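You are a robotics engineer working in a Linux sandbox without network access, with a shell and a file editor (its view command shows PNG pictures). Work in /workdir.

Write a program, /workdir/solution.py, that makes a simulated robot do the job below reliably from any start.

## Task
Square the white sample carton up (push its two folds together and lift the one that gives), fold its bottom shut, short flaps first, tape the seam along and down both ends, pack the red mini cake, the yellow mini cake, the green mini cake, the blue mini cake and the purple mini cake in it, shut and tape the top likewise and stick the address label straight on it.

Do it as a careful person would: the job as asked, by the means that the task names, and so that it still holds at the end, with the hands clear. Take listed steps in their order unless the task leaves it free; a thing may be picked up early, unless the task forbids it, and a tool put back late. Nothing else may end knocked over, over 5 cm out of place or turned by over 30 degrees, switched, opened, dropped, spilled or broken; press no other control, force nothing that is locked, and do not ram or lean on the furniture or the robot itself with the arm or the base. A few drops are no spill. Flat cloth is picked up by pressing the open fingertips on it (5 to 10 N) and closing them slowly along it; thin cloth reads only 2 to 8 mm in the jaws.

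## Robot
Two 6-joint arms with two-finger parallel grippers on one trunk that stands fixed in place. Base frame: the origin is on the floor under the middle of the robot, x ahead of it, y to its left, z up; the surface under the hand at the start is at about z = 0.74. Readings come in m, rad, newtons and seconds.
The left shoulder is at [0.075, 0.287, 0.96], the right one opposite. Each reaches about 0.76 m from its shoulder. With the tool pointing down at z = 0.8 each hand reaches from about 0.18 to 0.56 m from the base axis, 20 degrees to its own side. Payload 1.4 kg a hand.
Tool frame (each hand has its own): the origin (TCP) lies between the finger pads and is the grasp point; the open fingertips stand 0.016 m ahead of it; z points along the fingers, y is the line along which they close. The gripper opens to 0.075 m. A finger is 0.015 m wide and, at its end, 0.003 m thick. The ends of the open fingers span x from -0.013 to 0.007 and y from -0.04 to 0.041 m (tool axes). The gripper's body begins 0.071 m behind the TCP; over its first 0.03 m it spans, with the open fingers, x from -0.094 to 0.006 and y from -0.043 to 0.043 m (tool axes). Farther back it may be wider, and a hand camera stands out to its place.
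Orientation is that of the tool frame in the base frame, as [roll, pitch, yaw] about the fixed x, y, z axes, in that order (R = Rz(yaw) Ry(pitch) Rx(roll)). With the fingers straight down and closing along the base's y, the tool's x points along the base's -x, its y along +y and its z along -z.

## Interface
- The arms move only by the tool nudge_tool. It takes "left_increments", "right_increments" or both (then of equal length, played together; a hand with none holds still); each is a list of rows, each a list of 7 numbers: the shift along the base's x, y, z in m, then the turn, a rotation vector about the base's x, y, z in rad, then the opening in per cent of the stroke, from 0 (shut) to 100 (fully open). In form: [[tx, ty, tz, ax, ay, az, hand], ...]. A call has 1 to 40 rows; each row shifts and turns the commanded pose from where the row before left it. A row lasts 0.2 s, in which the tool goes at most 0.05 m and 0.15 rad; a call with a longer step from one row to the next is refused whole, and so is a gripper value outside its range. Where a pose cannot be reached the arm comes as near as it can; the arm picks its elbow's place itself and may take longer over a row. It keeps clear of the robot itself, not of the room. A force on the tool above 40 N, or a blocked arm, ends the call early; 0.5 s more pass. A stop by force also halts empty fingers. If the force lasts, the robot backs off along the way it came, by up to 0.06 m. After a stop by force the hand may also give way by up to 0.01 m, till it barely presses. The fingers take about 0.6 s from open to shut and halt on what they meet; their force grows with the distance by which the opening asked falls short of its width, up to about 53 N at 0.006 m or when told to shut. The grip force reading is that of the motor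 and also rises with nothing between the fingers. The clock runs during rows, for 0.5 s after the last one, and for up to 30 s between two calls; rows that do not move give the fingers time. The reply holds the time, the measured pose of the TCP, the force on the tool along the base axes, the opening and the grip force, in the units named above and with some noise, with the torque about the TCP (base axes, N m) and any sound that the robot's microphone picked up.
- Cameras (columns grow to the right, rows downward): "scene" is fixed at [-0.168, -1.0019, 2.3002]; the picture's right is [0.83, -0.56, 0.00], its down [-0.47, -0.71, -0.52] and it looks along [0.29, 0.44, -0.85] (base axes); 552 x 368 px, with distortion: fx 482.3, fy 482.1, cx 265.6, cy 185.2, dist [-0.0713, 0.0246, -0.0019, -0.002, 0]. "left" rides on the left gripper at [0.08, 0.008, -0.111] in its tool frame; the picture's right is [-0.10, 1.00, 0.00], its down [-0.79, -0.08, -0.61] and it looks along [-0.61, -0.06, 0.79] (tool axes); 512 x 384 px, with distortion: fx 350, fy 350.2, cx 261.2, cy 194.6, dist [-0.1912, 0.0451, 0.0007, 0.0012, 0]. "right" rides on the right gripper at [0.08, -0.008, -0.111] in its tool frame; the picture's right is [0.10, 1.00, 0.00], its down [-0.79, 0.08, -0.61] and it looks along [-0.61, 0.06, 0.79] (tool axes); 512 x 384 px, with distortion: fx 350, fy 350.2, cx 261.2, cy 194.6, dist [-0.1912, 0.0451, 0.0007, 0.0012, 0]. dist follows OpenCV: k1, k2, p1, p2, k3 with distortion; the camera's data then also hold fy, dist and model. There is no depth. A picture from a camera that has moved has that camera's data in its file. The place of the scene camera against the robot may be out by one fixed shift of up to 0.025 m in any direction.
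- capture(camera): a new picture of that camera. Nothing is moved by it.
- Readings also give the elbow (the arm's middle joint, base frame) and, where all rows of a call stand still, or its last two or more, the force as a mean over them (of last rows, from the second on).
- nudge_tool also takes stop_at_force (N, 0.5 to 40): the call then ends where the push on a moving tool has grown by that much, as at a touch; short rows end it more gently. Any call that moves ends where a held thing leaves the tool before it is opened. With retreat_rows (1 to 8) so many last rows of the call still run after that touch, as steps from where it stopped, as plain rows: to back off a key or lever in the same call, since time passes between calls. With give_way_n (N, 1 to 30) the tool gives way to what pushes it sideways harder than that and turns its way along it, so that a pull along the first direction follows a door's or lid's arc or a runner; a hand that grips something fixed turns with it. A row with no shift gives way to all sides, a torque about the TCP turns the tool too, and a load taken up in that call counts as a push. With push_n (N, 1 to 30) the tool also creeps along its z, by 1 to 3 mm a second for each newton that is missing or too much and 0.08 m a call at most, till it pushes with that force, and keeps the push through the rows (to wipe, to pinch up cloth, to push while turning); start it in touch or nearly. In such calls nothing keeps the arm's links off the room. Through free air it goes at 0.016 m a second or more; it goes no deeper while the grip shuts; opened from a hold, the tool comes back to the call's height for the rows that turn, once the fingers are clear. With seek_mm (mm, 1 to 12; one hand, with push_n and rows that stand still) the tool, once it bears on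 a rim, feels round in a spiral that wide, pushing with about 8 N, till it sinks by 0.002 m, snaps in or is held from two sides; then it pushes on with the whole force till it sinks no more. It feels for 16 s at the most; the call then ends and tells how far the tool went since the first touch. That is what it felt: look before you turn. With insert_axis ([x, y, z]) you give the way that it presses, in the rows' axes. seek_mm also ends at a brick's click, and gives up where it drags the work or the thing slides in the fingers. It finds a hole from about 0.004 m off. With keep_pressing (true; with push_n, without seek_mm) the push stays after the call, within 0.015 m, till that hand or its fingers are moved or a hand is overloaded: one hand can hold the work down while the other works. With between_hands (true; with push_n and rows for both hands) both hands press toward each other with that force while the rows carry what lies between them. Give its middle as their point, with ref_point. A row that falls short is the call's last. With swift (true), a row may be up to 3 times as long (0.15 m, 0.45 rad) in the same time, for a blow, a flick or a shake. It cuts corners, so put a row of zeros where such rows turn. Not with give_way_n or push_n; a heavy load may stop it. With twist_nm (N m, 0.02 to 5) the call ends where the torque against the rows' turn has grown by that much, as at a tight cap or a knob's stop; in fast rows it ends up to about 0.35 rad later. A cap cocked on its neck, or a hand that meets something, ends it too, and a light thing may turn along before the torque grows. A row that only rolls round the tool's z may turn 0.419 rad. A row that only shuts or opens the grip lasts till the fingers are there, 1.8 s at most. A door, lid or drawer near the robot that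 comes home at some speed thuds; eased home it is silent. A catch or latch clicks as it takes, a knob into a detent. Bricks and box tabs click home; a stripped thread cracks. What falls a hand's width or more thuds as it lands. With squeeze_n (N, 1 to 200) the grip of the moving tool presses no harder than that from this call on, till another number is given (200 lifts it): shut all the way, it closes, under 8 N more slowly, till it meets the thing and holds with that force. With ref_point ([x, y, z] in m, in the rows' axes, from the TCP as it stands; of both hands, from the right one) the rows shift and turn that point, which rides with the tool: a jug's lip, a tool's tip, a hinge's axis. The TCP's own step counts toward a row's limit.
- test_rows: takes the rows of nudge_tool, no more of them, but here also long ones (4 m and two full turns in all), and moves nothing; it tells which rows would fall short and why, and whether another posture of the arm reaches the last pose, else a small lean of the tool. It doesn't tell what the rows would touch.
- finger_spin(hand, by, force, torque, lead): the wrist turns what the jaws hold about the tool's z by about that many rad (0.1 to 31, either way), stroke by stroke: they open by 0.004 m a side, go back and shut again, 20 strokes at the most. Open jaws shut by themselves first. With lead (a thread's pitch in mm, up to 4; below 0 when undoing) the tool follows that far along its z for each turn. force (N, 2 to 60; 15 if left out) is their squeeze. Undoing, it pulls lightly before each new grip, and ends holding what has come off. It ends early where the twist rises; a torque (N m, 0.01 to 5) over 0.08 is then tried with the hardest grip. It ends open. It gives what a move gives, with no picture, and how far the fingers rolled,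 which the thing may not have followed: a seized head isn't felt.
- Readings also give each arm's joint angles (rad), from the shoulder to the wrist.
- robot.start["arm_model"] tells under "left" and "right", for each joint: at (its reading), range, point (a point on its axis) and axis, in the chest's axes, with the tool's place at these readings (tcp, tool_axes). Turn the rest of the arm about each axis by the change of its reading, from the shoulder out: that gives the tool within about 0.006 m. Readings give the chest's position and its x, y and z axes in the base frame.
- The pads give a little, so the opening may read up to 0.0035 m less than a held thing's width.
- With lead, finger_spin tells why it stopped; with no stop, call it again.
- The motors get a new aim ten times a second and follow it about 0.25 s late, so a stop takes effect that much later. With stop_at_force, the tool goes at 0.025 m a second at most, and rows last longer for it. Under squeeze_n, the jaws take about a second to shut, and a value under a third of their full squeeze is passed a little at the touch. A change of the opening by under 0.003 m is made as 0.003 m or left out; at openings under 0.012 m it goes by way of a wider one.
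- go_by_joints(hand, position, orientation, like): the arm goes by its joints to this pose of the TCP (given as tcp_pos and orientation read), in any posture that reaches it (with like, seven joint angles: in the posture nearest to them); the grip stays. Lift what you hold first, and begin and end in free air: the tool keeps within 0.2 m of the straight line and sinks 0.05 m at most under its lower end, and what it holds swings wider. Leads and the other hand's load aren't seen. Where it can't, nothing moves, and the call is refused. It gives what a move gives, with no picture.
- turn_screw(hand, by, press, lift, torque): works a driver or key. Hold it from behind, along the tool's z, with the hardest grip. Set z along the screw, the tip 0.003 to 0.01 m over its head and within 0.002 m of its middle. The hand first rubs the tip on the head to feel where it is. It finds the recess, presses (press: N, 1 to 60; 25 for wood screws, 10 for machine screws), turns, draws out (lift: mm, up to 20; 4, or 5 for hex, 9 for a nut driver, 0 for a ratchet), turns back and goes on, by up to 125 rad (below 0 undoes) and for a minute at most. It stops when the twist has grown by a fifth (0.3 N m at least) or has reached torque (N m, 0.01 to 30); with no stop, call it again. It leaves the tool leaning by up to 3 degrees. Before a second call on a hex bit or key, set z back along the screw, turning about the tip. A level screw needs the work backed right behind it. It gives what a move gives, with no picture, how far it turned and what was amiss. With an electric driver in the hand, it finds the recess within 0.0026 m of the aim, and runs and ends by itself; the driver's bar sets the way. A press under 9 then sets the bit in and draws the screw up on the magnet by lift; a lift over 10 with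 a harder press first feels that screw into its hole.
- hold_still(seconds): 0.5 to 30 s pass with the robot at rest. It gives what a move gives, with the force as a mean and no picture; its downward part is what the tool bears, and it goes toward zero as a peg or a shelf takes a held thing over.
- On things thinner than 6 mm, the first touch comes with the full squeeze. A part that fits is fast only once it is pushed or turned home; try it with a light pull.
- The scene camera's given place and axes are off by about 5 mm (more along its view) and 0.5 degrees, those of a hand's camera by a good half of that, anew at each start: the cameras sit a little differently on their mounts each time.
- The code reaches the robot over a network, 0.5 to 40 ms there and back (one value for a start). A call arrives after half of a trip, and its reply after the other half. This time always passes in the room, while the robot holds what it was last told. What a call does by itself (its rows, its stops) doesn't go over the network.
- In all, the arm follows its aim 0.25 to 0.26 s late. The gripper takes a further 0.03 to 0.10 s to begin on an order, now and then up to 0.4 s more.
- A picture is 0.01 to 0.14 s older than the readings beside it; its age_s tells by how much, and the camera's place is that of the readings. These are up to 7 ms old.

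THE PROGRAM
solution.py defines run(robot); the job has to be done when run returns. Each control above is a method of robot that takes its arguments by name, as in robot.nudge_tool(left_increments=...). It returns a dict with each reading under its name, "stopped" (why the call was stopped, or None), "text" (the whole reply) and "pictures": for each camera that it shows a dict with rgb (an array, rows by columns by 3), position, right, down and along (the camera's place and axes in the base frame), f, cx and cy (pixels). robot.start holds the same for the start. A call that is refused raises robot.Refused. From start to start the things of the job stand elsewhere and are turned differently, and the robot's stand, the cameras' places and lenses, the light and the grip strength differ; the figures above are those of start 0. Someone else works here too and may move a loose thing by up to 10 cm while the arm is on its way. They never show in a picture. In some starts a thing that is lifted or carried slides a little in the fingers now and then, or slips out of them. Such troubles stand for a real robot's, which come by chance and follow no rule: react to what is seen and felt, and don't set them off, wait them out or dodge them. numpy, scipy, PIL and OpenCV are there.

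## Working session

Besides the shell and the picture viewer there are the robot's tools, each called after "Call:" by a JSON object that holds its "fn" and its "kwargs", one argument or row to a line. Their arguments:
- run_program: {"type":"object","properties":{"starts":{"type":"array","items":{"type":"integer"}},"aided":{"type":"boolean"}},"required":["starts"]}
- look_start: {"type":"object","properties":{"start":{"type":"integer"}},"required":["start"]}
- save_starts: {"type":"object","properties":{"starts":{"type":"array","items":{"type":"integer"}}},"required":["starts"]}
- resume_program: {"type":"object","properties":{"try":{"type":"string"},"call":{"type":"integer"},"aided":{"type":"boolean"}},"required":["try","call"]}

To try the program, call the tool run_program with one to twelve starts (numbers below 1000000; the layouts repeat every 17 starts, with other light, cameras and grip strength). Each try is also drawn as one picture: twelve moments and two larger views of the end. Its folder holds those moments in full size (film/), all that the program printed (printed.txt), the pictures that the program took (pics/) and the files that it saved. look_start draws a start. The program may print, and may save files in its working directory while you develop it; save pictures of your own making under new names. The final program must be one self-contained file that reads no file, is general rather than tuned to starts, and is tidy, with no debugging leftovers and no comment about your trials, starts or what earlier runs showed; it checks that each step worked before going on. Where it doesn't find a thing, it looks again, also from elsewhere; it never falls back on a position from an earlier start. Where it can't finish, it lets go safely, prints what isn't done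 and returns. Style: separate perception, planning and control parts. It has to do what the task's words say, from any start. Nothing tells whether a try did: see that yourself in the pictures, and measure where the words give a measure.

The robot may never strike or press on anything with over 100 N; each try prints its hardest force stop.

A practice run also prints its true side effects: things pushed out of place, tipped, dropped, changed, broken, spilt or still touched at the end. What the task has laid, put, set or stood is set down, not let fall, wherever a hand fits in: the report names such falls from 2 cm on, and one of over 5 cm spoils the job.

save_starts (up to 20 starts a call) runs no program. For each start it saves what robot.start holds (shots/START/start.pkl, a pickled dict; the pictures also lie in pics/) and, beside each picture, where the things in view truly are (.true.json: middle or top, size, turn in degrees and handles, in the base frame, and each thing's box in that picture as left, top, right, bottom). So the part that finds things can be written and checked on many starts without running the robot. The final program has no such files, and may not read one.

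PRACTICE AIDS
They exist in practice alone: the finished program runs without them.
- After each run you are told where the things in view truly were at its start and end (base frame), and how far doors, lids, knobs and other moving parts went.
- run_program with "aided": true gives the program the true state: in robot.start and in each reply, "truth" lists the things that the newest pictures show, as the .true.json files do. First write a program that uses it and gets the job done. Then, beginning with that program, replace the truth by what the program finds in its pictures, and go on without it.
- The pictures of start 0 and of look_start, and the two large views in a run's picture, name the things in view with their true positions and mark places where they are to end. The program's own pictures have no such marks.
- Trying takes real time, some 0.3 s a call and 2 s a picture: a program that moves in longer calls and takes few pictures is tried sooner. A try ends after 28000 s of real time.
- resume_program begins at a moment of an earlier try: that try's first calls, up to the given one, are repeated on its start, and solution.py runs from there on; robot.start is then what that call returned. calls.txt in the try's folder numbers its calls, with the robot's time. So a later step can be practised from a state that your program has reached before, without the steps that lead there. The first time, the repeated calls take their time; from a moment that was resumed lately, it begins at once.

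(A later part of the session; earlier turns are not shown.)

```bash
cd /workdir && wc -l dev/*.py && ls runs | tail -20
```

```text
   199 dev/control.py
     9 dev/crop.py
    15 dev/dbg.py
   101 dev/drive.py
    68 dev/dry.py
    16 dev/ed.py
     2 dev/finders.py
   230 dev/geometry.py
    12 dev/gtrace.py
   477 dev/job.py
    55 dev/lab.py
    46 dev/lab2.py
    28 dev/layouts.py
    14 dev/mont.py
    90 dev/mover.py
   138 dev/planning.py
   393 dev/plans.py
    24 dev/rec.py
    14 dev/rough.py
   124 dev/search.py
     7 dev/stub.py
    17 dev/survey.py
    13 dev/sv.py
   157 dev/things.py
    21 dev/trace.py
   212 dev/views.py
    12 dev/x1.py
    19 dev/x2.py
    16 dev/x3.py
    14 dev/x4.py
    33 dev/x5.py
     3 dev/x6.py
     6 dev/xp.py
  2585 total
059_start3
060_start3
061_start3
062_start3
063_start3
064_start3
065_start3
066_start3
067_start17
067_start18
067_start19
067_start21
067_start22
067_start23
067_start24
067_start25
067_start26
067_start29
067_start30
067_start31
```

```bash
cd /workdir/dev && cat geometry.py views.py control.py survey.py
```

```text
import contextlib
import re
import itertools

import cv2
import numpy as np
from scipy.optimize import least_squares
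from scipy.sparse import coo_matrix
from scipy.sparse.csgraph import connected_components
from scipy.spatial.transform import Rotation

# =====================================================================================
# Geometry and arm kinematics
# =====================================================================================
PI = np.pi
DEG = PI / 180
EX, EY, EZ = np.eye(3)
TABLE_Z = 0.74
SIDE = {"left": 1, "right": -1}
OTHER = {"left": "right", "right": "left"}


class Failure(Exception):
    """A step did not work."""


def vec(*values):
    return np.array(values, float)


def norm(v):
    return float(np.linalg.norm(v))


def unit(v):
    return np.asarray(v, float) / norm(v)


def wrap(angle, period=2 * PI):
    return (angle + period / 2) % period - period / 2


def heading(angle):
    return vec(np.cos(angle), np.sin(angle), 0)


def azimuth(v):
    return float(np.arctan2(v[1], v[0]))


def rx(a):
    c, s = np.cos(a), np.sin(a)
    return np.array([[1, 0, 0], [0, c, -s], [0, s, c]])


def ry(a):
    c, s = np.cos(a), np.sin(a)
    return np.array([[c, 0, s], [0, 1, 0], [-s, 0, c]])


def rz(a):
    c, s = np.cos(a), np.sin(a)
    return np.array([[c, -s, 0], [s, c, 0], [0, 0, 1]])


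def expm(v):
    return cv2.Rodrigues(np.asarray(v, float))[0]


def logm(R):
    return Rotation.from_matrix(R).as_rotvec()


def cross(a, b):
    return vec(a[1] * b[2] - a[2] * b[1], a[2] * b[0] - a[0] * b[2], a[0] * b[1] - a[1] * b[0])


def pose(p=(0, 0, 0), R=None):
    T = np.eye(4)
    T[:3, 3] = p
    if R is not None:
        T[:3, :3] = R
    return T


def inv(T):
    return pose(-T[:3, :3].T @ T[:3, 3], T[:3, :3].T)


def tf(T, points):
    return np.asarray(points, float) @ T[:3, :3].T + T[:3, 3]


def shifted(T, shift):
    return pose(T[:3, 3] + shift, T[:3, :3])


def raised(T, height):
    return shifted(T, height * EZ)


def drawn_back(T, distance):
    """A tool pose moved back along its fingers."""
    return T @ pose((0, 0, -distance))


def turned(T, R, about):
    """T turned by R about a fixed point."""
    return pose(about, R) @ pose(-np.asarray(about, float)) @ T


def frame(z, x=None, y=None):
    """Axes with the given z, and with x or y as near as can be to the one given."""
    z = unit(z)
    if x is None:
        x = cross(y, z)
    x = unit(np.asarray(x, float) - z * np.dot(x, z))
    return np.column_stack([x, cross(z, x), z])


def placed(R, point, at):
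    """The pose with axes R that brings its own `point` to `at`."""
    return pose(np.asarray(at, float) - R @ np.asarray(point, float), R)


def difference(A, B):
    """Shift and rotation vector that lead from pose A to pose B."""
    return np.r_[B[:3, 3] - A[:3, 3], logm(B[:3, :3] @ A[:3, :3].T)]


def moved(T, d):
    return pose(T[:3, 3] + d[:3], expm(d[3:]) @ T[:3, :3])


JOINT_LOW = vec(-2.583, -1.535, 0.035, -1.535, 0.035, -2.059)
JOINT_HIGH = vec(3.019, 2.059, 3.054, 1.535, 3.106, 2.059)
ELBOW_STRAIGHT = np.arctan2(0.06, 0.245)
TOOL_AXES = np.array([[0, 0, 1.0], [0, 1, 0], [-1, 0, 0]])
WRIST_TO_TCP = vec(0.044, 0, 0.1663)
FINGERS_DOWN = np.diag([-1.0, 1, -1])


def arm_base(hand):
    return vec(0.06, 0.3 * SIDE[hand], 0.96)


def chain(hand, q):
    """Tool pose, joint places and joint axes of the nominal arm."""
    s = -SIDE[hand]
    R = rz(s * q[0])
    base = arm_base(hand)
    shoulder, pitch_axis = base + R[:, 0] * 0.02, R[:, 1]
    R = R @ ry(q[1])
    elbow = shoulder + R[:, 2] * 0.264
    R = R @ ry(q[2] - PI / 2)
    knuckle = elbow + R @ vec(0.245, 0, 0.06)
    R = R @ ry(q[3])
    wrist, yaw_axis = knuckle + R[:, 0] * 0.074, -s * R[:, 2]
    R = R @ rz(-s * (q[4] - PI / 2)) @ rx(s * q[5]) @ TOOL_AXES
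    return (pose(wrist + R @ WRIST_TO_TCP, R), np.array([base, shoulder, elbow, knuckle, wrist, wrist]),
            np.array([s * EZ, pitch_axis, pitch_axis, pitch_axis, yaw_axis, s * R[:, 2]]))


def forward(hand, q):
    return chain(hand, q)[0]


def inverse(hand, T):
    """Joint angles (elbow up) for one tool pose or an array of them; beyond reach the elbow's angle turns negative."""
    s, R = -SIDE[hand], T[..., :3, :3]
    w = T[..., :3, 3] - R @ WRIST_TO_TCP - arm_base(hand)
    swing = np.arctan2(w[..., 1], w[..., 0])
    c, n = np.cos(swing)[..., None], np.sin(swing)[..., None]
    ahead, across, up = c * R[..., 0, :] + n * R[..., 1, :], c * R[..., 1, :] - n * R[..., 0, :], R[..., 2, :]
    yaw = np.arcsin(np.clip(across[..., 2], -1, 1))
    pitch = wrap(np.arctan2(-up[..., 2], ahead[..., 2]) - PI / 2) + PI / 2
    roll = np.arctan2(across[..., 0], across[..., 1])
    r, h = np.hypot(w[..., 0], w[..., 1]) - 0.02 - 0.074 * np.cos(pitch), w[..., 2] + 0.074 * np.sin(pitch)
    upper, fore = 0.264, np.hypot(0.245, 0.06)
    cosine = (r * r + h * h - upper ** 2 - fore ** 2) / (2 * upper * fore)
    bend = np.arccos(np.clip(cosine, -1, 1))
    shoulder = np.arctan2(r, h) - np.arctan2(fore * np.sin(bend), upper + fore * np.cos(bend))
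    elbow = bend + ELBOW_STRAIGHT
    return np.stack([s * swing, shoulder, np.where(cosine > 1, 0.9 - cosine, elbow), pitch - shoulder - elbow + PI / 2,
                     PI / 2 - s * yaw, s * roll], -1)


def joint_margin(q):
    """How far (rad) postures are from the joints' ends and from the stretched elbow."""
    return np.minimum(np.minimum(q - JOINT_LOW, JOINT_HIGH - q).min(-1), 0.6 * (q[..., 2] - ELBOW_STRAIGHT - 0.2))


class ArmModel:
    """How the true arm differs from its readings: joint zeros, base, camera mount and sag."""
    SPREAD = np.r_[vec(0.4, 0.7, 0.7, 2.5, 2, 2) * DEG, [0.012] * 3, vec(1, 1.5, 0.7) * DEG, [0.003] * 3, [0.3 * DEG] * 3]
    FLEX = vec(0, 0.05, 0.02, 0.5, 0.8, 0.5) * DEG
    PLAY = vec(0, 0, 0, 0.13, 0.07, 0) * DEG

    def __init__(self, hand, errors=None):
        self.hand = hand
        self.errors = np.zeros(18) if errors is None else errors
        self.zeros = self.errors[:6]
        self.base = shifted(turned(np.eye(4), expm(self.errors[9:12]), arm_base(hand)), self.errors[6:9])
        self.mount = pose(self.errors[12:15], expm(self.errors[15:]))
        self.load = (0.0, vec(0, 0, 0))

    def sag(self, q):
        T, places, axes = chain(self.hand, q)
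        centres = np.array([(places[1] + places[2]) / 2, (places[2] + places[3]) / 2, (places[3] + places[4]) / 2,
                            tf(T, (-0.044, 0, -0.17)), tf(T, (-0.035, 0, -0.11)), tf(T, self.load[1])])
        weights = 9.81 * vec(1.3, 0.9, 0.4, 0.35, 0.65, self.load[0])
        torque = np.zeros(6)
        for j in range(1, 6):
            lever = weights[j - 1:] @ (centres[j - 1:] - places[j])
            torque[j] = lever[0] * axes[j, 1] - lever[1] * axes[j, 0]
        return self.FLEX * torque + self.PLAY * np.tanh(torque / 0.03)

    def true_pose(self, q, sag=None):
        return self.base @ forward(self.hand, q + self.zeros + (self.sag(q) if sag is None else sag))

    def joints_for(self, T):
        """The joint readings at which the tool truly is at T."""
        q = self.rough_joints(T)
        return q - self.sag(q)

    def rough_joints(self, poses):
        return inverse(self.hand, inv(self.base) @ poses) - self.zeros

    def margin(self, poses):
        return joint_margin(self.rough_joints(poses))
from geometry import *


# =====================================================================================
# Perception: pictures and self-calibration
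# =====================================================================================
class View:
    """A picture together with the place of its camera."""

    def __init__(self, picture, hand=None, joints=None, model=None):
        self.rgb = picture["rgb"]
        self.K = np.array([[picture["f"], 0, picture["cx"]], [0, picture.get("fy", picture["f"]), picture["cy"]], [0, 0, 1]])
        self.dist = np.array(picture.get("dist", np.zeros(5)), float)
        self.hand, self.joints = hand, joints
        self.T = pose(picture["position"], frame(picture["along"], x=picture["right"]))
        if hand:
            self.in_tool = inv(forward(hand, joints)) @ self.T
            self.sag = model.sag(joints)
            self.T = self.pose_under(model)

    def pose_under(self, model):
        return model.true_pose(self.joints, self.sag) @ self.in_tool @ model.mount

    @property
    def eye(self):
        return self.T[:3, 3]

    def project(self, points):
        """Pixels of points; those behind or far beside the camera land outside the picture."""
        c = tf(inv(self.T), points)
        depth = np.maximum(c[..., 2], 1e-6)
        x, y = c[..., 0] / depth, c[..., 1] / depth
        r2 = x * x + y * y
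        k1, k2, p1, p2, _ = self.dist
        k = 1 + k1 * r2 + k2 * r2 * r2
        uv = np.stack([self.K[0, 0] * (x * k + 2 * p1 * x * y + p2 * (r2 + 2 * x * x)) + self.K[0, 2],
                       self.K[1, 1] * (y * k + p1 * (r2 + 2 * y * y) + 2 * p2 * x * y) + self.K[1, 2]], -1)
        return np.where((r2 > 2)[..., None], -1000.0, uv)

    def shows(self, uv, border=3):
        height, width = self.rgb.shape[:2]
        return (uv[..., 0] > border) & (uv[..., 0] < width - 1 - border) & (uv[..., 1] > border) & (uv[..., 1] < height - 1 - border)

    def directions(self, uv):
        """Undistorted image-plane coordinates of pixels."""
        return cv2.undistortPointsIter(np.asarray(uv, float).reshape(-1, 1, 2), self.K, self.dist, None, None,
                                       (3, 20, 1e-6)).reshape(-1, 2)

    def rays(self, uv):
        xy = self.directions(uv)
        return np.c_[xy, np.ones(len(xy))] @ self.T[:3, :3].T

    def at_height(self, uv, z):
        rays = self.rays(uv)
        return self.eye + rays * ((z - self.eye[2]) / rays[:, 2])[:, None]

    def sample(self, image, uv):
        """Image values at pixels given as an array of shape (rows, columns, 2)."""
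        uv = uv.astype(np.float32)
        return cv2.remap(image, uv[..., 0], uv[..., 1], cv2.INTER_LINEAR)

    def not_dark(self):
        """Pixels well clear of the black gripper and of the picture's border."""
        value = cv2.blur(self.rgb.max(2), (3, 3))
        mask = np.pad((value > 0.45 * np.percentile(value, 80))[1:-1, 1:-1], 1)
        return cv2.erode(mask.astype(np.uint8), np.ones((9, 9), np.uint8))


def plane_grid(T, x_range, y_range, step):
    """Points of a rectangle in the xy plane of pose T; rows run along x, columns along y."""
    X, Y = np.meshgrid(np.arange(*x_range, step), np.arange(*y_range, step), indexing="ij")
    return tf(T, np.stack([X, Y, 0 * X], -1))


def table_features(view):
    """Specks and grain of the table top, found in the picture as it would look from straight above."""
    grid = plane_grid(pose((0, 0, TABLE_Z + 0.005)), (0.15, 0.9), (-0.85, 0.45), 0.001)
    uv = view.project(grid)
    near = np.linalg.norm(grid - view.eye, axis=-1) < min(0.68, 2.1 * (view.eye[2] - TABLE_Z))
    weight = ((view.sample(view.not_dark().astype(np.float32), uv) > 0.99) & near).astype(np.float32)
    grey = view.sample(np.log(cv2.cvtColor(view.rgb, cv2.COLOR_RGB2GRAY).astype(np.float32) + 10), uv)

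    def smooth(sigma):
        return cv2.GaussianBlur(grey * weight, (0, 0), sigma) / (cv2.GaussianBlur(weight, (0, 0), sigma) + 1e-6)

    texture = (128 + 110 * np.tanh((smooth(1) - smooth(8)) * weight / 0.08)).astype(np.uint8)
    sift = cv2.SIFT_create(contrastThreshold=0.02, edgeThreshold=8)
    found = sift.detect(texture, cv2.erode(weight.astype(np.uint8), np.ones((9, 9), np.uint8)))
    spots = sorted({(round(k.pt[0], 2), round(k.pt[1], 2)) for k in found if k.size < 12})
    if len(spots) < 20:
        return None
    keys, descriptors = sift.compute(texture, [cv2.KeyPoint(x, y, 7, 0) for x, y in spots])
    points = grid[0, 0] + 0.001 * np.array([(k.pt[1], k.pt[0], 0) for k in keys])
    pixels = view.project(points)
    colour = view.sample(cv2.blur(view.rgb, (7, 7)).astype(np.float32), pixels[:, None])[:, 0] + 1
    return dict(points=points.astype(np.float32), xy=view.directions(pixels), descriptors=descriptors,
                warmth=np.log(colour[:, 0] / colour[:, 2]))


def match_features(a, b):
    """Index pairs of the features that two views share."""
    cost = (a["descriptors"] ** 2).sum(1)[:, None] + (b["descriptors"] ** 2).sum(1) - 2 * a["descriptors"] @ b["descriptors"].T
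    for k in (0, 1):
        cost[np.abs(a["points"][:, k, None] - b["points"][:, k]) > 0.08] = 1e9
    i, j = np.arange(len(cost)), cost.argmin(1)
    best, mutual = cost[i, j], cost.argmin(0)[j] == i
    cost[i, j] = 1e9
    keep = mutual & (best < 0.64 * cost.min(1)) & (best < 1e8)
    i, j = i[keep], j[keep]
    if len(i) >= 10:
        _, inliers = cv2.findHomography(a["points"][i, :2] * 1000, b["points"][j, :2] * 1000, cv2.RANSAC, 4.0)
        if inliers is not None and inliers.sum() >= 10:
            return i[inliers.ravel() > 0], j[inliers.ravel() > 0]
    return i[:0], j[:0]


def feature_tracks(views):
    """Observations (view, point, direction) of points seen more than once, their rough places, and which are wood."""
    features = {k: f for k, f in enumerate(map(table_features, views)) if f}
    offsets = dict(zip(features, np.cumsum([0] + [len(f["xy"]) for f in features.values()])))
    links = [np.stack([offsets[a] + i, offsets[b] + j]) for a in features for b in features if a < b
             for i, j in [match_features(features[a], features[b])]]
    links = np.concatenate(links, 1)
    seen_in = np.concatenate([np.full(len(f["xy"]), k) for k, f in features.items()])
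    xy, places, warmth = (np.concatenate([f[name] for f in features.values()]) for name in ("xy", "points", "warmth"))
    _, label = connected_components(coo_matrix((np.ones(links.shape[1]), links), shape=(len(xy),) * 2), directed=False)
    count, view_count = np.bincount(label), np.bincount(np.unique(label * 100 + seen_in) // 100)
    keep = (count[label] >= 2) & (view_count[label] == count[label])
    seen_in, xy, places, warmth = seen_in[keep], xy[keep], places[keep], warmth[keep]
    point = np.unique(label[keep], return_inverse=True)[1]
    wood = np.zeros(len(point))
    for hand in SIDE:
        own = np.array([v.hand == hand for v in views])[seen_in]
        if own.sum() < 200:
            raise Failure("the %s camera shows too little of the table" % hand)
        low, high = np.percentile(warmth[own], (3, 90))
        wood[own] = np.abs(warmth[own] - np.median(warmth[own & (warmth > (low + high) / 2)])) < 0.12
    count = np.bincount(point)
    places = np.stack([np.bincount(point, places[:, k]) / count for k in range(3)], 1)
    return seen_in, point, xy, places, np.bincount(point, wood) / count > 0.7


def skew(v):
    zero = 0 * v[:, 0]
    return np.array([[zero, -v[:, 2], v[:, 1]], [v[:, 2], zero, -v[:, 0]], [-v[:, 1], v[:, 0], zero]]).transpose(2, 0, 1)


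def summed(index, values, size):
    total = np.zeros(size + values.shape[1:])
    np.add.at(total, index, values)
    return total


def calibrate(views, tracks=None):
    """Bundle adjustment of both arms' errors from views of the table. Returns the models and the misfit (px)."""
    seen_in, point, xy, places, wood = tracks or feature_tracks(views)
    n, m = len(views), len(places)
    spread = np.tile(ArmModel.SPREAD, 2)
    slack = np.tile(np.r_[[0.0003] * 3, [0.0012] * 3], n)

    def models_of(errors):
        return {hand: ArmModel(hand, errors[18 * k:18 * k + 18]) for k, hand in enumerate(SIDE)}

    def cameras(errors):
        models = models_of(errors)
        return [v.pose_under(models[v.hand]) for v in views]

    def tool_offsets(errors):
        models = models_of(errors)
        return np.concatenate([models[v.hand].true_pose(v.joints, v.sag)[:3, 3] - forward(v.hand, v.joints)[:3, 3]
                               for v in views]) / 0.012

    errors, play = np.zeros(36), np.zeros(6 * n)
    for step in range(18):
        ideal, offsets = cameras(errors), tool_offsets(errors)
        if step % 6 == 0:
            nearby = [errors + e for e in np.eye(36) * 1e-5]
            by_error = np.array([np.concatenate([difference(A, B) for A, B in zip(ideal, cameras(e))]) for e in nearby]).T / 1e-5
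            by_all = np.c_[by_error, np.eye(6 * n)]
            by_offset = np.c_[np.array([tool_offsets(e) - offsets for e in nearby]).T / 1e-5, np.zeros((3 * n, 6 * n))]
        T = np.array([moved(A, d) for A, d in zip(ideal, play.reshape(n, 6))])[seen_in]
        ray = places[point] - T[:, :3, 3]
        local = np.einsum("nji,nj->ni", T[:, :3, :3], ray)
        residual = (local[:, :2] / local[:, 2:] - xy) * 350
        by_point = np.zeros((len(ray), 2, 3))
        by_point[:, 0, 0] = by_point[:, 1, 1] = 350 / local[:, 2]
        by_point[:, :, 2] = -350 * local[:, :2] / local[:, 2:] ** 2
        by_point = by_point @ T[:, :3, :3].transpose(0, 2, 1)
        J = np.concatenate([-by_point, by_point @ skew(ray), by_point, residual[:, :, None]], 2)
        misfit = np.linalg.norm(residual, axis=1)
        N = J.transpose(0, 2, 1) @ J / (0.8 ** 2 * (1 + (misfit / max(0.6, 20 * 0.6 ** step)) ** 2))[:, None, None]
        per_view, per_point = summed(seen_in, N[:, :6], (n,)), summed(point, N[:, 6:9], (m,))
        height = places[:, 2] - TABLE_Z
        flatness = np.where(wood, 1 / (0.001 ** 2 * (1 + (height / max(0.0015, 0.03 * 0.65 ** step)) ** 2)), 1 / 0.03 ** 2)
        per_point[:, 2, 8] += flatness
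        per_point[:, 2, 9] += flatness * height
        V = np.linalg.inv(per_point[:, :, 6:9] + 100 * np.eye(3))
        W = summed((seen_in, point), N[:, :6, 6:9], (n, m)).transpose(0, 2, 1, 3).reshape(6 * n, m, 3)
        Y = np.einsum("anj,njk->ank", W, V).reshape(6 * n, -1)
        A = -Y @ W.reshape(6 * n, -1).T
        for k in range(n):
            A[6 * k:6 * k + 6, 6 * k:6 * k + 6] += per_view[k, :, :6]
        gradient = per_view[:, :, 9].ravel() - Y @ per_point[:, :, 9].ravel()
        prior = 1 / np.r_[spread, slack] ** 2
        change = -np.linalg.solve(by_all.T @ A @ by_all + by_offset.T @ by_offset + np.diag(prior),
                                  by_all.T @ gradient + by_offset.T @ offsets + prior * np.r_[errors, play])
        errors, play = errors + change[:36], play + change[36:]
        places = places - np.einsum("njk,nk->nj", V, per_point[:, :, 9] + np.einsum("anj,a->nj", W, by_all @ change))
    models = models_of(errors)
    for view, d in zip(views, play.reshape(n, 6)):
        view.T = moved(view.pose_under(models[view.hand]), d)
    return models, float(np.median(misfit))
from views import *


# =====================================================================================
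# Control: moving the arms
# =====================================================================================
STROKE = 0.075
TIP = vec(0, 0, 0.016)
STIFFNESS = vec(80, 80, 80, 10, 10, 10)


class Step:
    """A true pose of the tool, the force that it is to exert there at one of its points, and its opening."""

    def __init__(self, T, force=(0, 0, 0), at=TIP, opening=None, torque=(0, 0, 0)):
        self.T, self.at, self.opening = T, at, opening
        self.wrench = np.r_[force, cross(T[:3, :3] @ at, force) + torque]

    def shifted(self, shift):
        step = Step(shifted(self.T, shift), at=self.at, opening=self.opening)
        step.wrench = self.wrench
        return step

    def toward(self, other, part):
        step = Step(moved(self.T, difference(self.T, other.T) * part), opening=self.opening + (other.opening - self.opening) * part)
        step.wrench = self.wrench + (other.wrench - self.wrench) * part
        return step


def jacobian(hand, q):
    T, places, axes = chain(hand, q)
    return np.c_[np.cross(axes, T[:3, 3] - places), axes].T


class Arms:
    """Both arms, moved in true coordinates through their calibrated models."""

    def __init__(self, robot):
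        self.robot = robot
        self.reading = robot.start
        self.model = {hand: ArmModel(hand) for hand in SIDE}
        self.aim, self.goal, self.bias = {}, {}, {hand: np.zeros(3) for hand in SIDE}
        self.adrift = set()
        for hand in SIDE:
            self.stay(hand, STROKE)

    def stay(self, hand, opening=None):
        """Take the place where the hand has got to as its aim."""
        self.aim[hand] = self.read_pose(hand)
        self.goal[hand] = Step(self.where(hand), opening=self.goal[hand].opening if opening is None else opening)

    def adopt(self, models):
        self.model = models
        for hand in SIDE:
            self.goal[hand].T = models[hand].true_pose(inverse(hand, self.aim[hand]))

    def joints(self, hand):
        return np.delete(np.array(self.reading[hand + "_joint angles"], float), 2)

    def read_pose(self, hand):
        return pose(self.reading[hand + "_tcp_pos"], Rotation.from_euler("xyz", self.reading[hand + "_orientation"]).as_matrix())

    def where(self, hand):
        """The true pose of the tool."""
        return self.model[hand].true_pose(self.joints(hand))

    def aimed(self, hand):
        return self.goal[hand].T

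    def width(self, hand):
        return self.reading[hand + "_grip_width"]

    def force(self, hand):
        return np.array(self.reading[hand + "_contact_force"], float)

    def pushing(self, hand, at=TIP):
        """The force that the tool exerts at one of its points, judged by how far the joints have given way."""
        q = self.joints(hand)
        J, T, (mass, centre) = jacobian(hand, q), forward(hand, q), self.model[hand].load
        torques = STIFFNESS * (inverse(hand, self.aim[hand]) - q) - J.T @ Step(T, 9.81 * mass * EZ, centre).wrench
        J = J[:3] + np.cross(J[3:].T, T[:3, :3] @ at).T
        friction = vec(0.5, 0.8, 0.8, 0.2, 0.12, 0.12)
        return np.linalg.lstsq(J.T / friction[:, None], torques / friction, rcond=None)[0]

    def look(self, camera):
        picture = self.robot.capture(camera=camera)["pictures"][camera]
        return View(picture, camera, self.joints(camera), self.model[camera]) if camera in SIDE else View(picture)

    def command_for(self, hand, step):
        q = self.model[hand].joints_for(step.T)
        if min((q - JOINT_LOW).min(), (JOINT_HIGH - q).min()) < -0.12:
            raise Failure("a pose is beyond the reach of the %s arm" % hand)
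        mass, centre = self.model[hand].load
        q = q + jacobian(hand, q).T @ (step.wrench + Step(step.T, 9.81 * mass * EZ, centre).wrench) / STIFFNESS
        return forward(hand, np.clip(q, JOINT_LOW + 0.002, JOINT_HIGH - 0.002))

    def play(self, steps, **options):
        """Send equally long lists of steps, one per hand. Returns why the motion was cut short, or None."""
        commands = {hand: [self.command_for(hand, step) for step in steps[hand]] for hand in steps}
        for first in range(0, max(map(len, steps.values())), 40):
            arguments = dict(options)
            for hand in steps:
                rows = arguments[hand + "_increments"] = []
                for T, step in zip(commands[hand][first:first + 40], steps[hand][first:]):
                    rows.append(difference(self.aim[hand], T).tolist() + [100 * min(1, max(0, step.opening / STROKE))])
                    self.aim[hand], self.goal[hand] = T, step
            self.reading = self.robot.nudge_tool(**arguments)
            short = re.search(r"out of reach[^\n]*?row (\d+)[^\n]*", self.reading["text"])
            if self.reading["stopped"] or short:
                self.adrift.update(steps)
                for hand in steps:
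                    if self.reading["stopped"]:
                        self.stay(hand)
                    else:
                        self.aim[hand], self.goal[hand] = (sent[hand][first + int(short[1]) - 1] for sent in (commands, steps))
                return self.reading["stopped"] or short[0]
        return None

    def follow(self, paths, speed=0.12, turn=0.5, rest=0, **options):
        """Lead each hand through its poses or steps, all hands in step, at up to speed (m/s) and turn (rad/s)."""
        count = max(map(len, paths.values()))
        paths = {hand: [self.goal[hand]] + [s if isinstance(s, Step) else Step(s) for s in list(path) + [path[-1]] * (count - len(path))]
                 for hand, path in paths.items()}
        seconds = np.full(count, 1e-6)
        for hand, path in paths.items():
            for k, (a, b) in enumerate(zip(path, path[1:])):
                b.opening = a.opening if b.opening is None else b.opening
                d, sent = difference(a.T, b.T), difference(self.command_for(hand, a), self.command_for(hand, b))
                seconds[k] = max(seconds[k], norm(d[:3]) / speed, norm(d[3:]) / turn, norm(sent[:3]) / 0.21, norm(sent[3:]) / 0.64,
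                                 norm(b.wrench[:3] - a.wrench[:3]) / 15, abs(b.opening - a.opening) / 0.125)
        clock = np.r_[0, np.cumsum(seconds)]
        rows = int(np.ceil(clock[-1] / 0.2))
        places = np.interp(np.r_[np.arange(1, rows + 1) / rows, [1] * rest] * clock[-1], clock, np.arange(count + 1))
        return self.play({hand: [path[k].toward(path[k + 1], place - k) for place in places for k in [min(int(place), count - 1)]]
                          for hand, path in paths.items()}, **options)

    def go(self, hand, *path, **options):
        return self.follow({hand: path}, **options)

    def postures_along(self, hand, postures, count=40):
        """Evenly spaced postures from the present one through the given ones."""
        postures = [self.model[hand].joints_for(self.aimed(hand))] + list(postures)
        knots = np.r_[0, np.cumsum([np.abs(b - a).max() + 1e-9 for a, b in zip(postures, postures[1:])])]
        return np.array([np.interp(np.linspace(0, knots[-1], count + 1)[1:], knots, joint) for joint in np.transpose(postures)]).T

    def swing(self, routes, opening=None, speed=0.21, turn=0.64):
        """Move by the joints through lists of postures, both hands at once."""
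        paths = {}
        for hand, postures in routes.items():
            along, self.bias[hand] = self.postures_along(hand, postures), np.zeros(3)
            start, end = self.goal[hand].opening, (opening or {}).get(hand, self.goal[hand].opening)
            paths[hand] = [Step(self.model[hand].true_pose(q), opening=width) for q, width in zip(along, np.linspace(start, end, len(along)))]
        return self.follow(paths, speed, turn)

    def jump(self, hand, q, goal=None):
        """A quick move through free air to joint readings. After it the commanded pose is known for sure."""
        T = forward(hand, q)
        self.reading = self.robot.go_by_joints(hand=hand, position=T[:3, 3].tolist(), like=np.insert(q, 2, 0).tolist(),
                                               orientation=Rotation.from_matrix(T[:3, :3]).as_euler("xyz").tolist())
        self.aim[hand], self.goal[hand] = T, goal or Step(self.model[hand].true_pose(q), opening=self.goal[hand].opening)
        if self.reading["stopped"]:
            self.stay(hand)
        else:
            self.adrift.discard(hand)
        return self.reading["stopped"]

    def heard(self, sound):
        return sound in str(self.reading.get("heard"))

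    def grip(self, hand, opening, rows=3, **options):
        step = self.goal[hand].toward(self.goal[hand], 0)
        step.opening = opening
        return self.play({hand: [step] * rows}, **options)

    def rest(self, seconds=0.5):
        self.reading = self.robot.hold_still(seconds=seconds)

    def settle(self, targets, tolerance=0.0015, tries=3):
        """Make up for the joints' friction till the tools truly stand at their targets."""
        for _ in range(tries):
            errors = {hand: difference(self.where(hand), T) for hand, T in targets.items()}
            off = {hand: d for hand, d in errors.items() if norm(d[:3]) > tolerance or norm(d[3:]) > 10 * tolerance}
            if not off:
                break
            self.follow({hand: [moved(self.aimed(hand), 0.8 * d)] for hand, d in off.items()})

    def track(self, legs, free=np.eye(3), gain=0.6, meanwhile=None, **options):
        """Follow legs of steps, one leg a call, and make up along the free directions for where the tools fall short.
        Another hand may take plain steps meanwhile."""
        for leg in legs:
            for hand in leg:
                self.bias[hand] = self.bias[hand] @ np.transpose(free) @ free
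            paths = {hand: [step.shifted(self.bias[hand]) for step in steps] for hand, steps in leg.items()}
            stop = self.follow({**paths, **(meanwhile or {})}, **options)
            if stop:
                raise Failure("an arm was stopped: %s" % stop)
            for hand, steps in leg.items():
                short = tf(steps[-1].T, steps[-1].at) - tf(self.where(hand), steps[-1].at)
                self.bias[hand] = np.clip(self.bias[hand] + gain * (short @ np.transpose(free)) @ free, -0.03, 0.03)
from control import *
SURVEY = {
    "left": [(-0.4, -0.4, 2.1, 1.3, 1.3, -1.6), (0.8, 0.1, 2.1, 1.1, 2.4, -1.0), (0.6, 0.3, 1.4, 1.2, 1.8, -0.8),
             (0.6, 0.1, 1.6, 1.0, 1.6, 0.4), (0.4, -0.4, 2.3, 0.4, 1.2, 1.7), (0.2, 0.0, 2.2, 0.3, 0.8, 1.4),
             (0.2, 0.4, 1.7, 1.3, 0.8, 1.6), (0.0, 0.0, 1.5, 1.4, 1.57, 0.0)],
    "right": [(0.7, -0.1, 2.2, 0.5, 2.4, -0.9), (0.0, -0.2, 2.2, 0.7, 2.3, -1.8), (-0.8, 0.4, 1.4, 1.3, 1.6, -1.1),
              (-0.8, 0.0, 2.1, 0.9, 0.9, 1.4), (-0.3, 0.0, 1.7, 1.3, 1.8, 1.6), (0.4, 0.2, 1.3, 1.4, 1.5, 1.5),
              (0.2, 0.3, 1.9, 0.8, 0.8, 1.8), (0.0, -0.1, 1.5, 1.3, 1.57, 0.0)]}
PARK = {"left": vec(-0.5, -0.3, 1.7, 1.3, 1.57, 0), "right": vec(-0.7, -0.3, 1.7, 1.3, 1.57, 0)}
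def survey(arms):
    views=[]
    arms.swing({h:[PARK[h]] for h in SIDE})
    for hand in SIDE:
        for q in SURVEY[hand]:
            arms.jump(hand,vec(*q)); arms.rest(); views.append(arms.look(hand))
        arms.jump(hand,PARK[hand])
    return views
```

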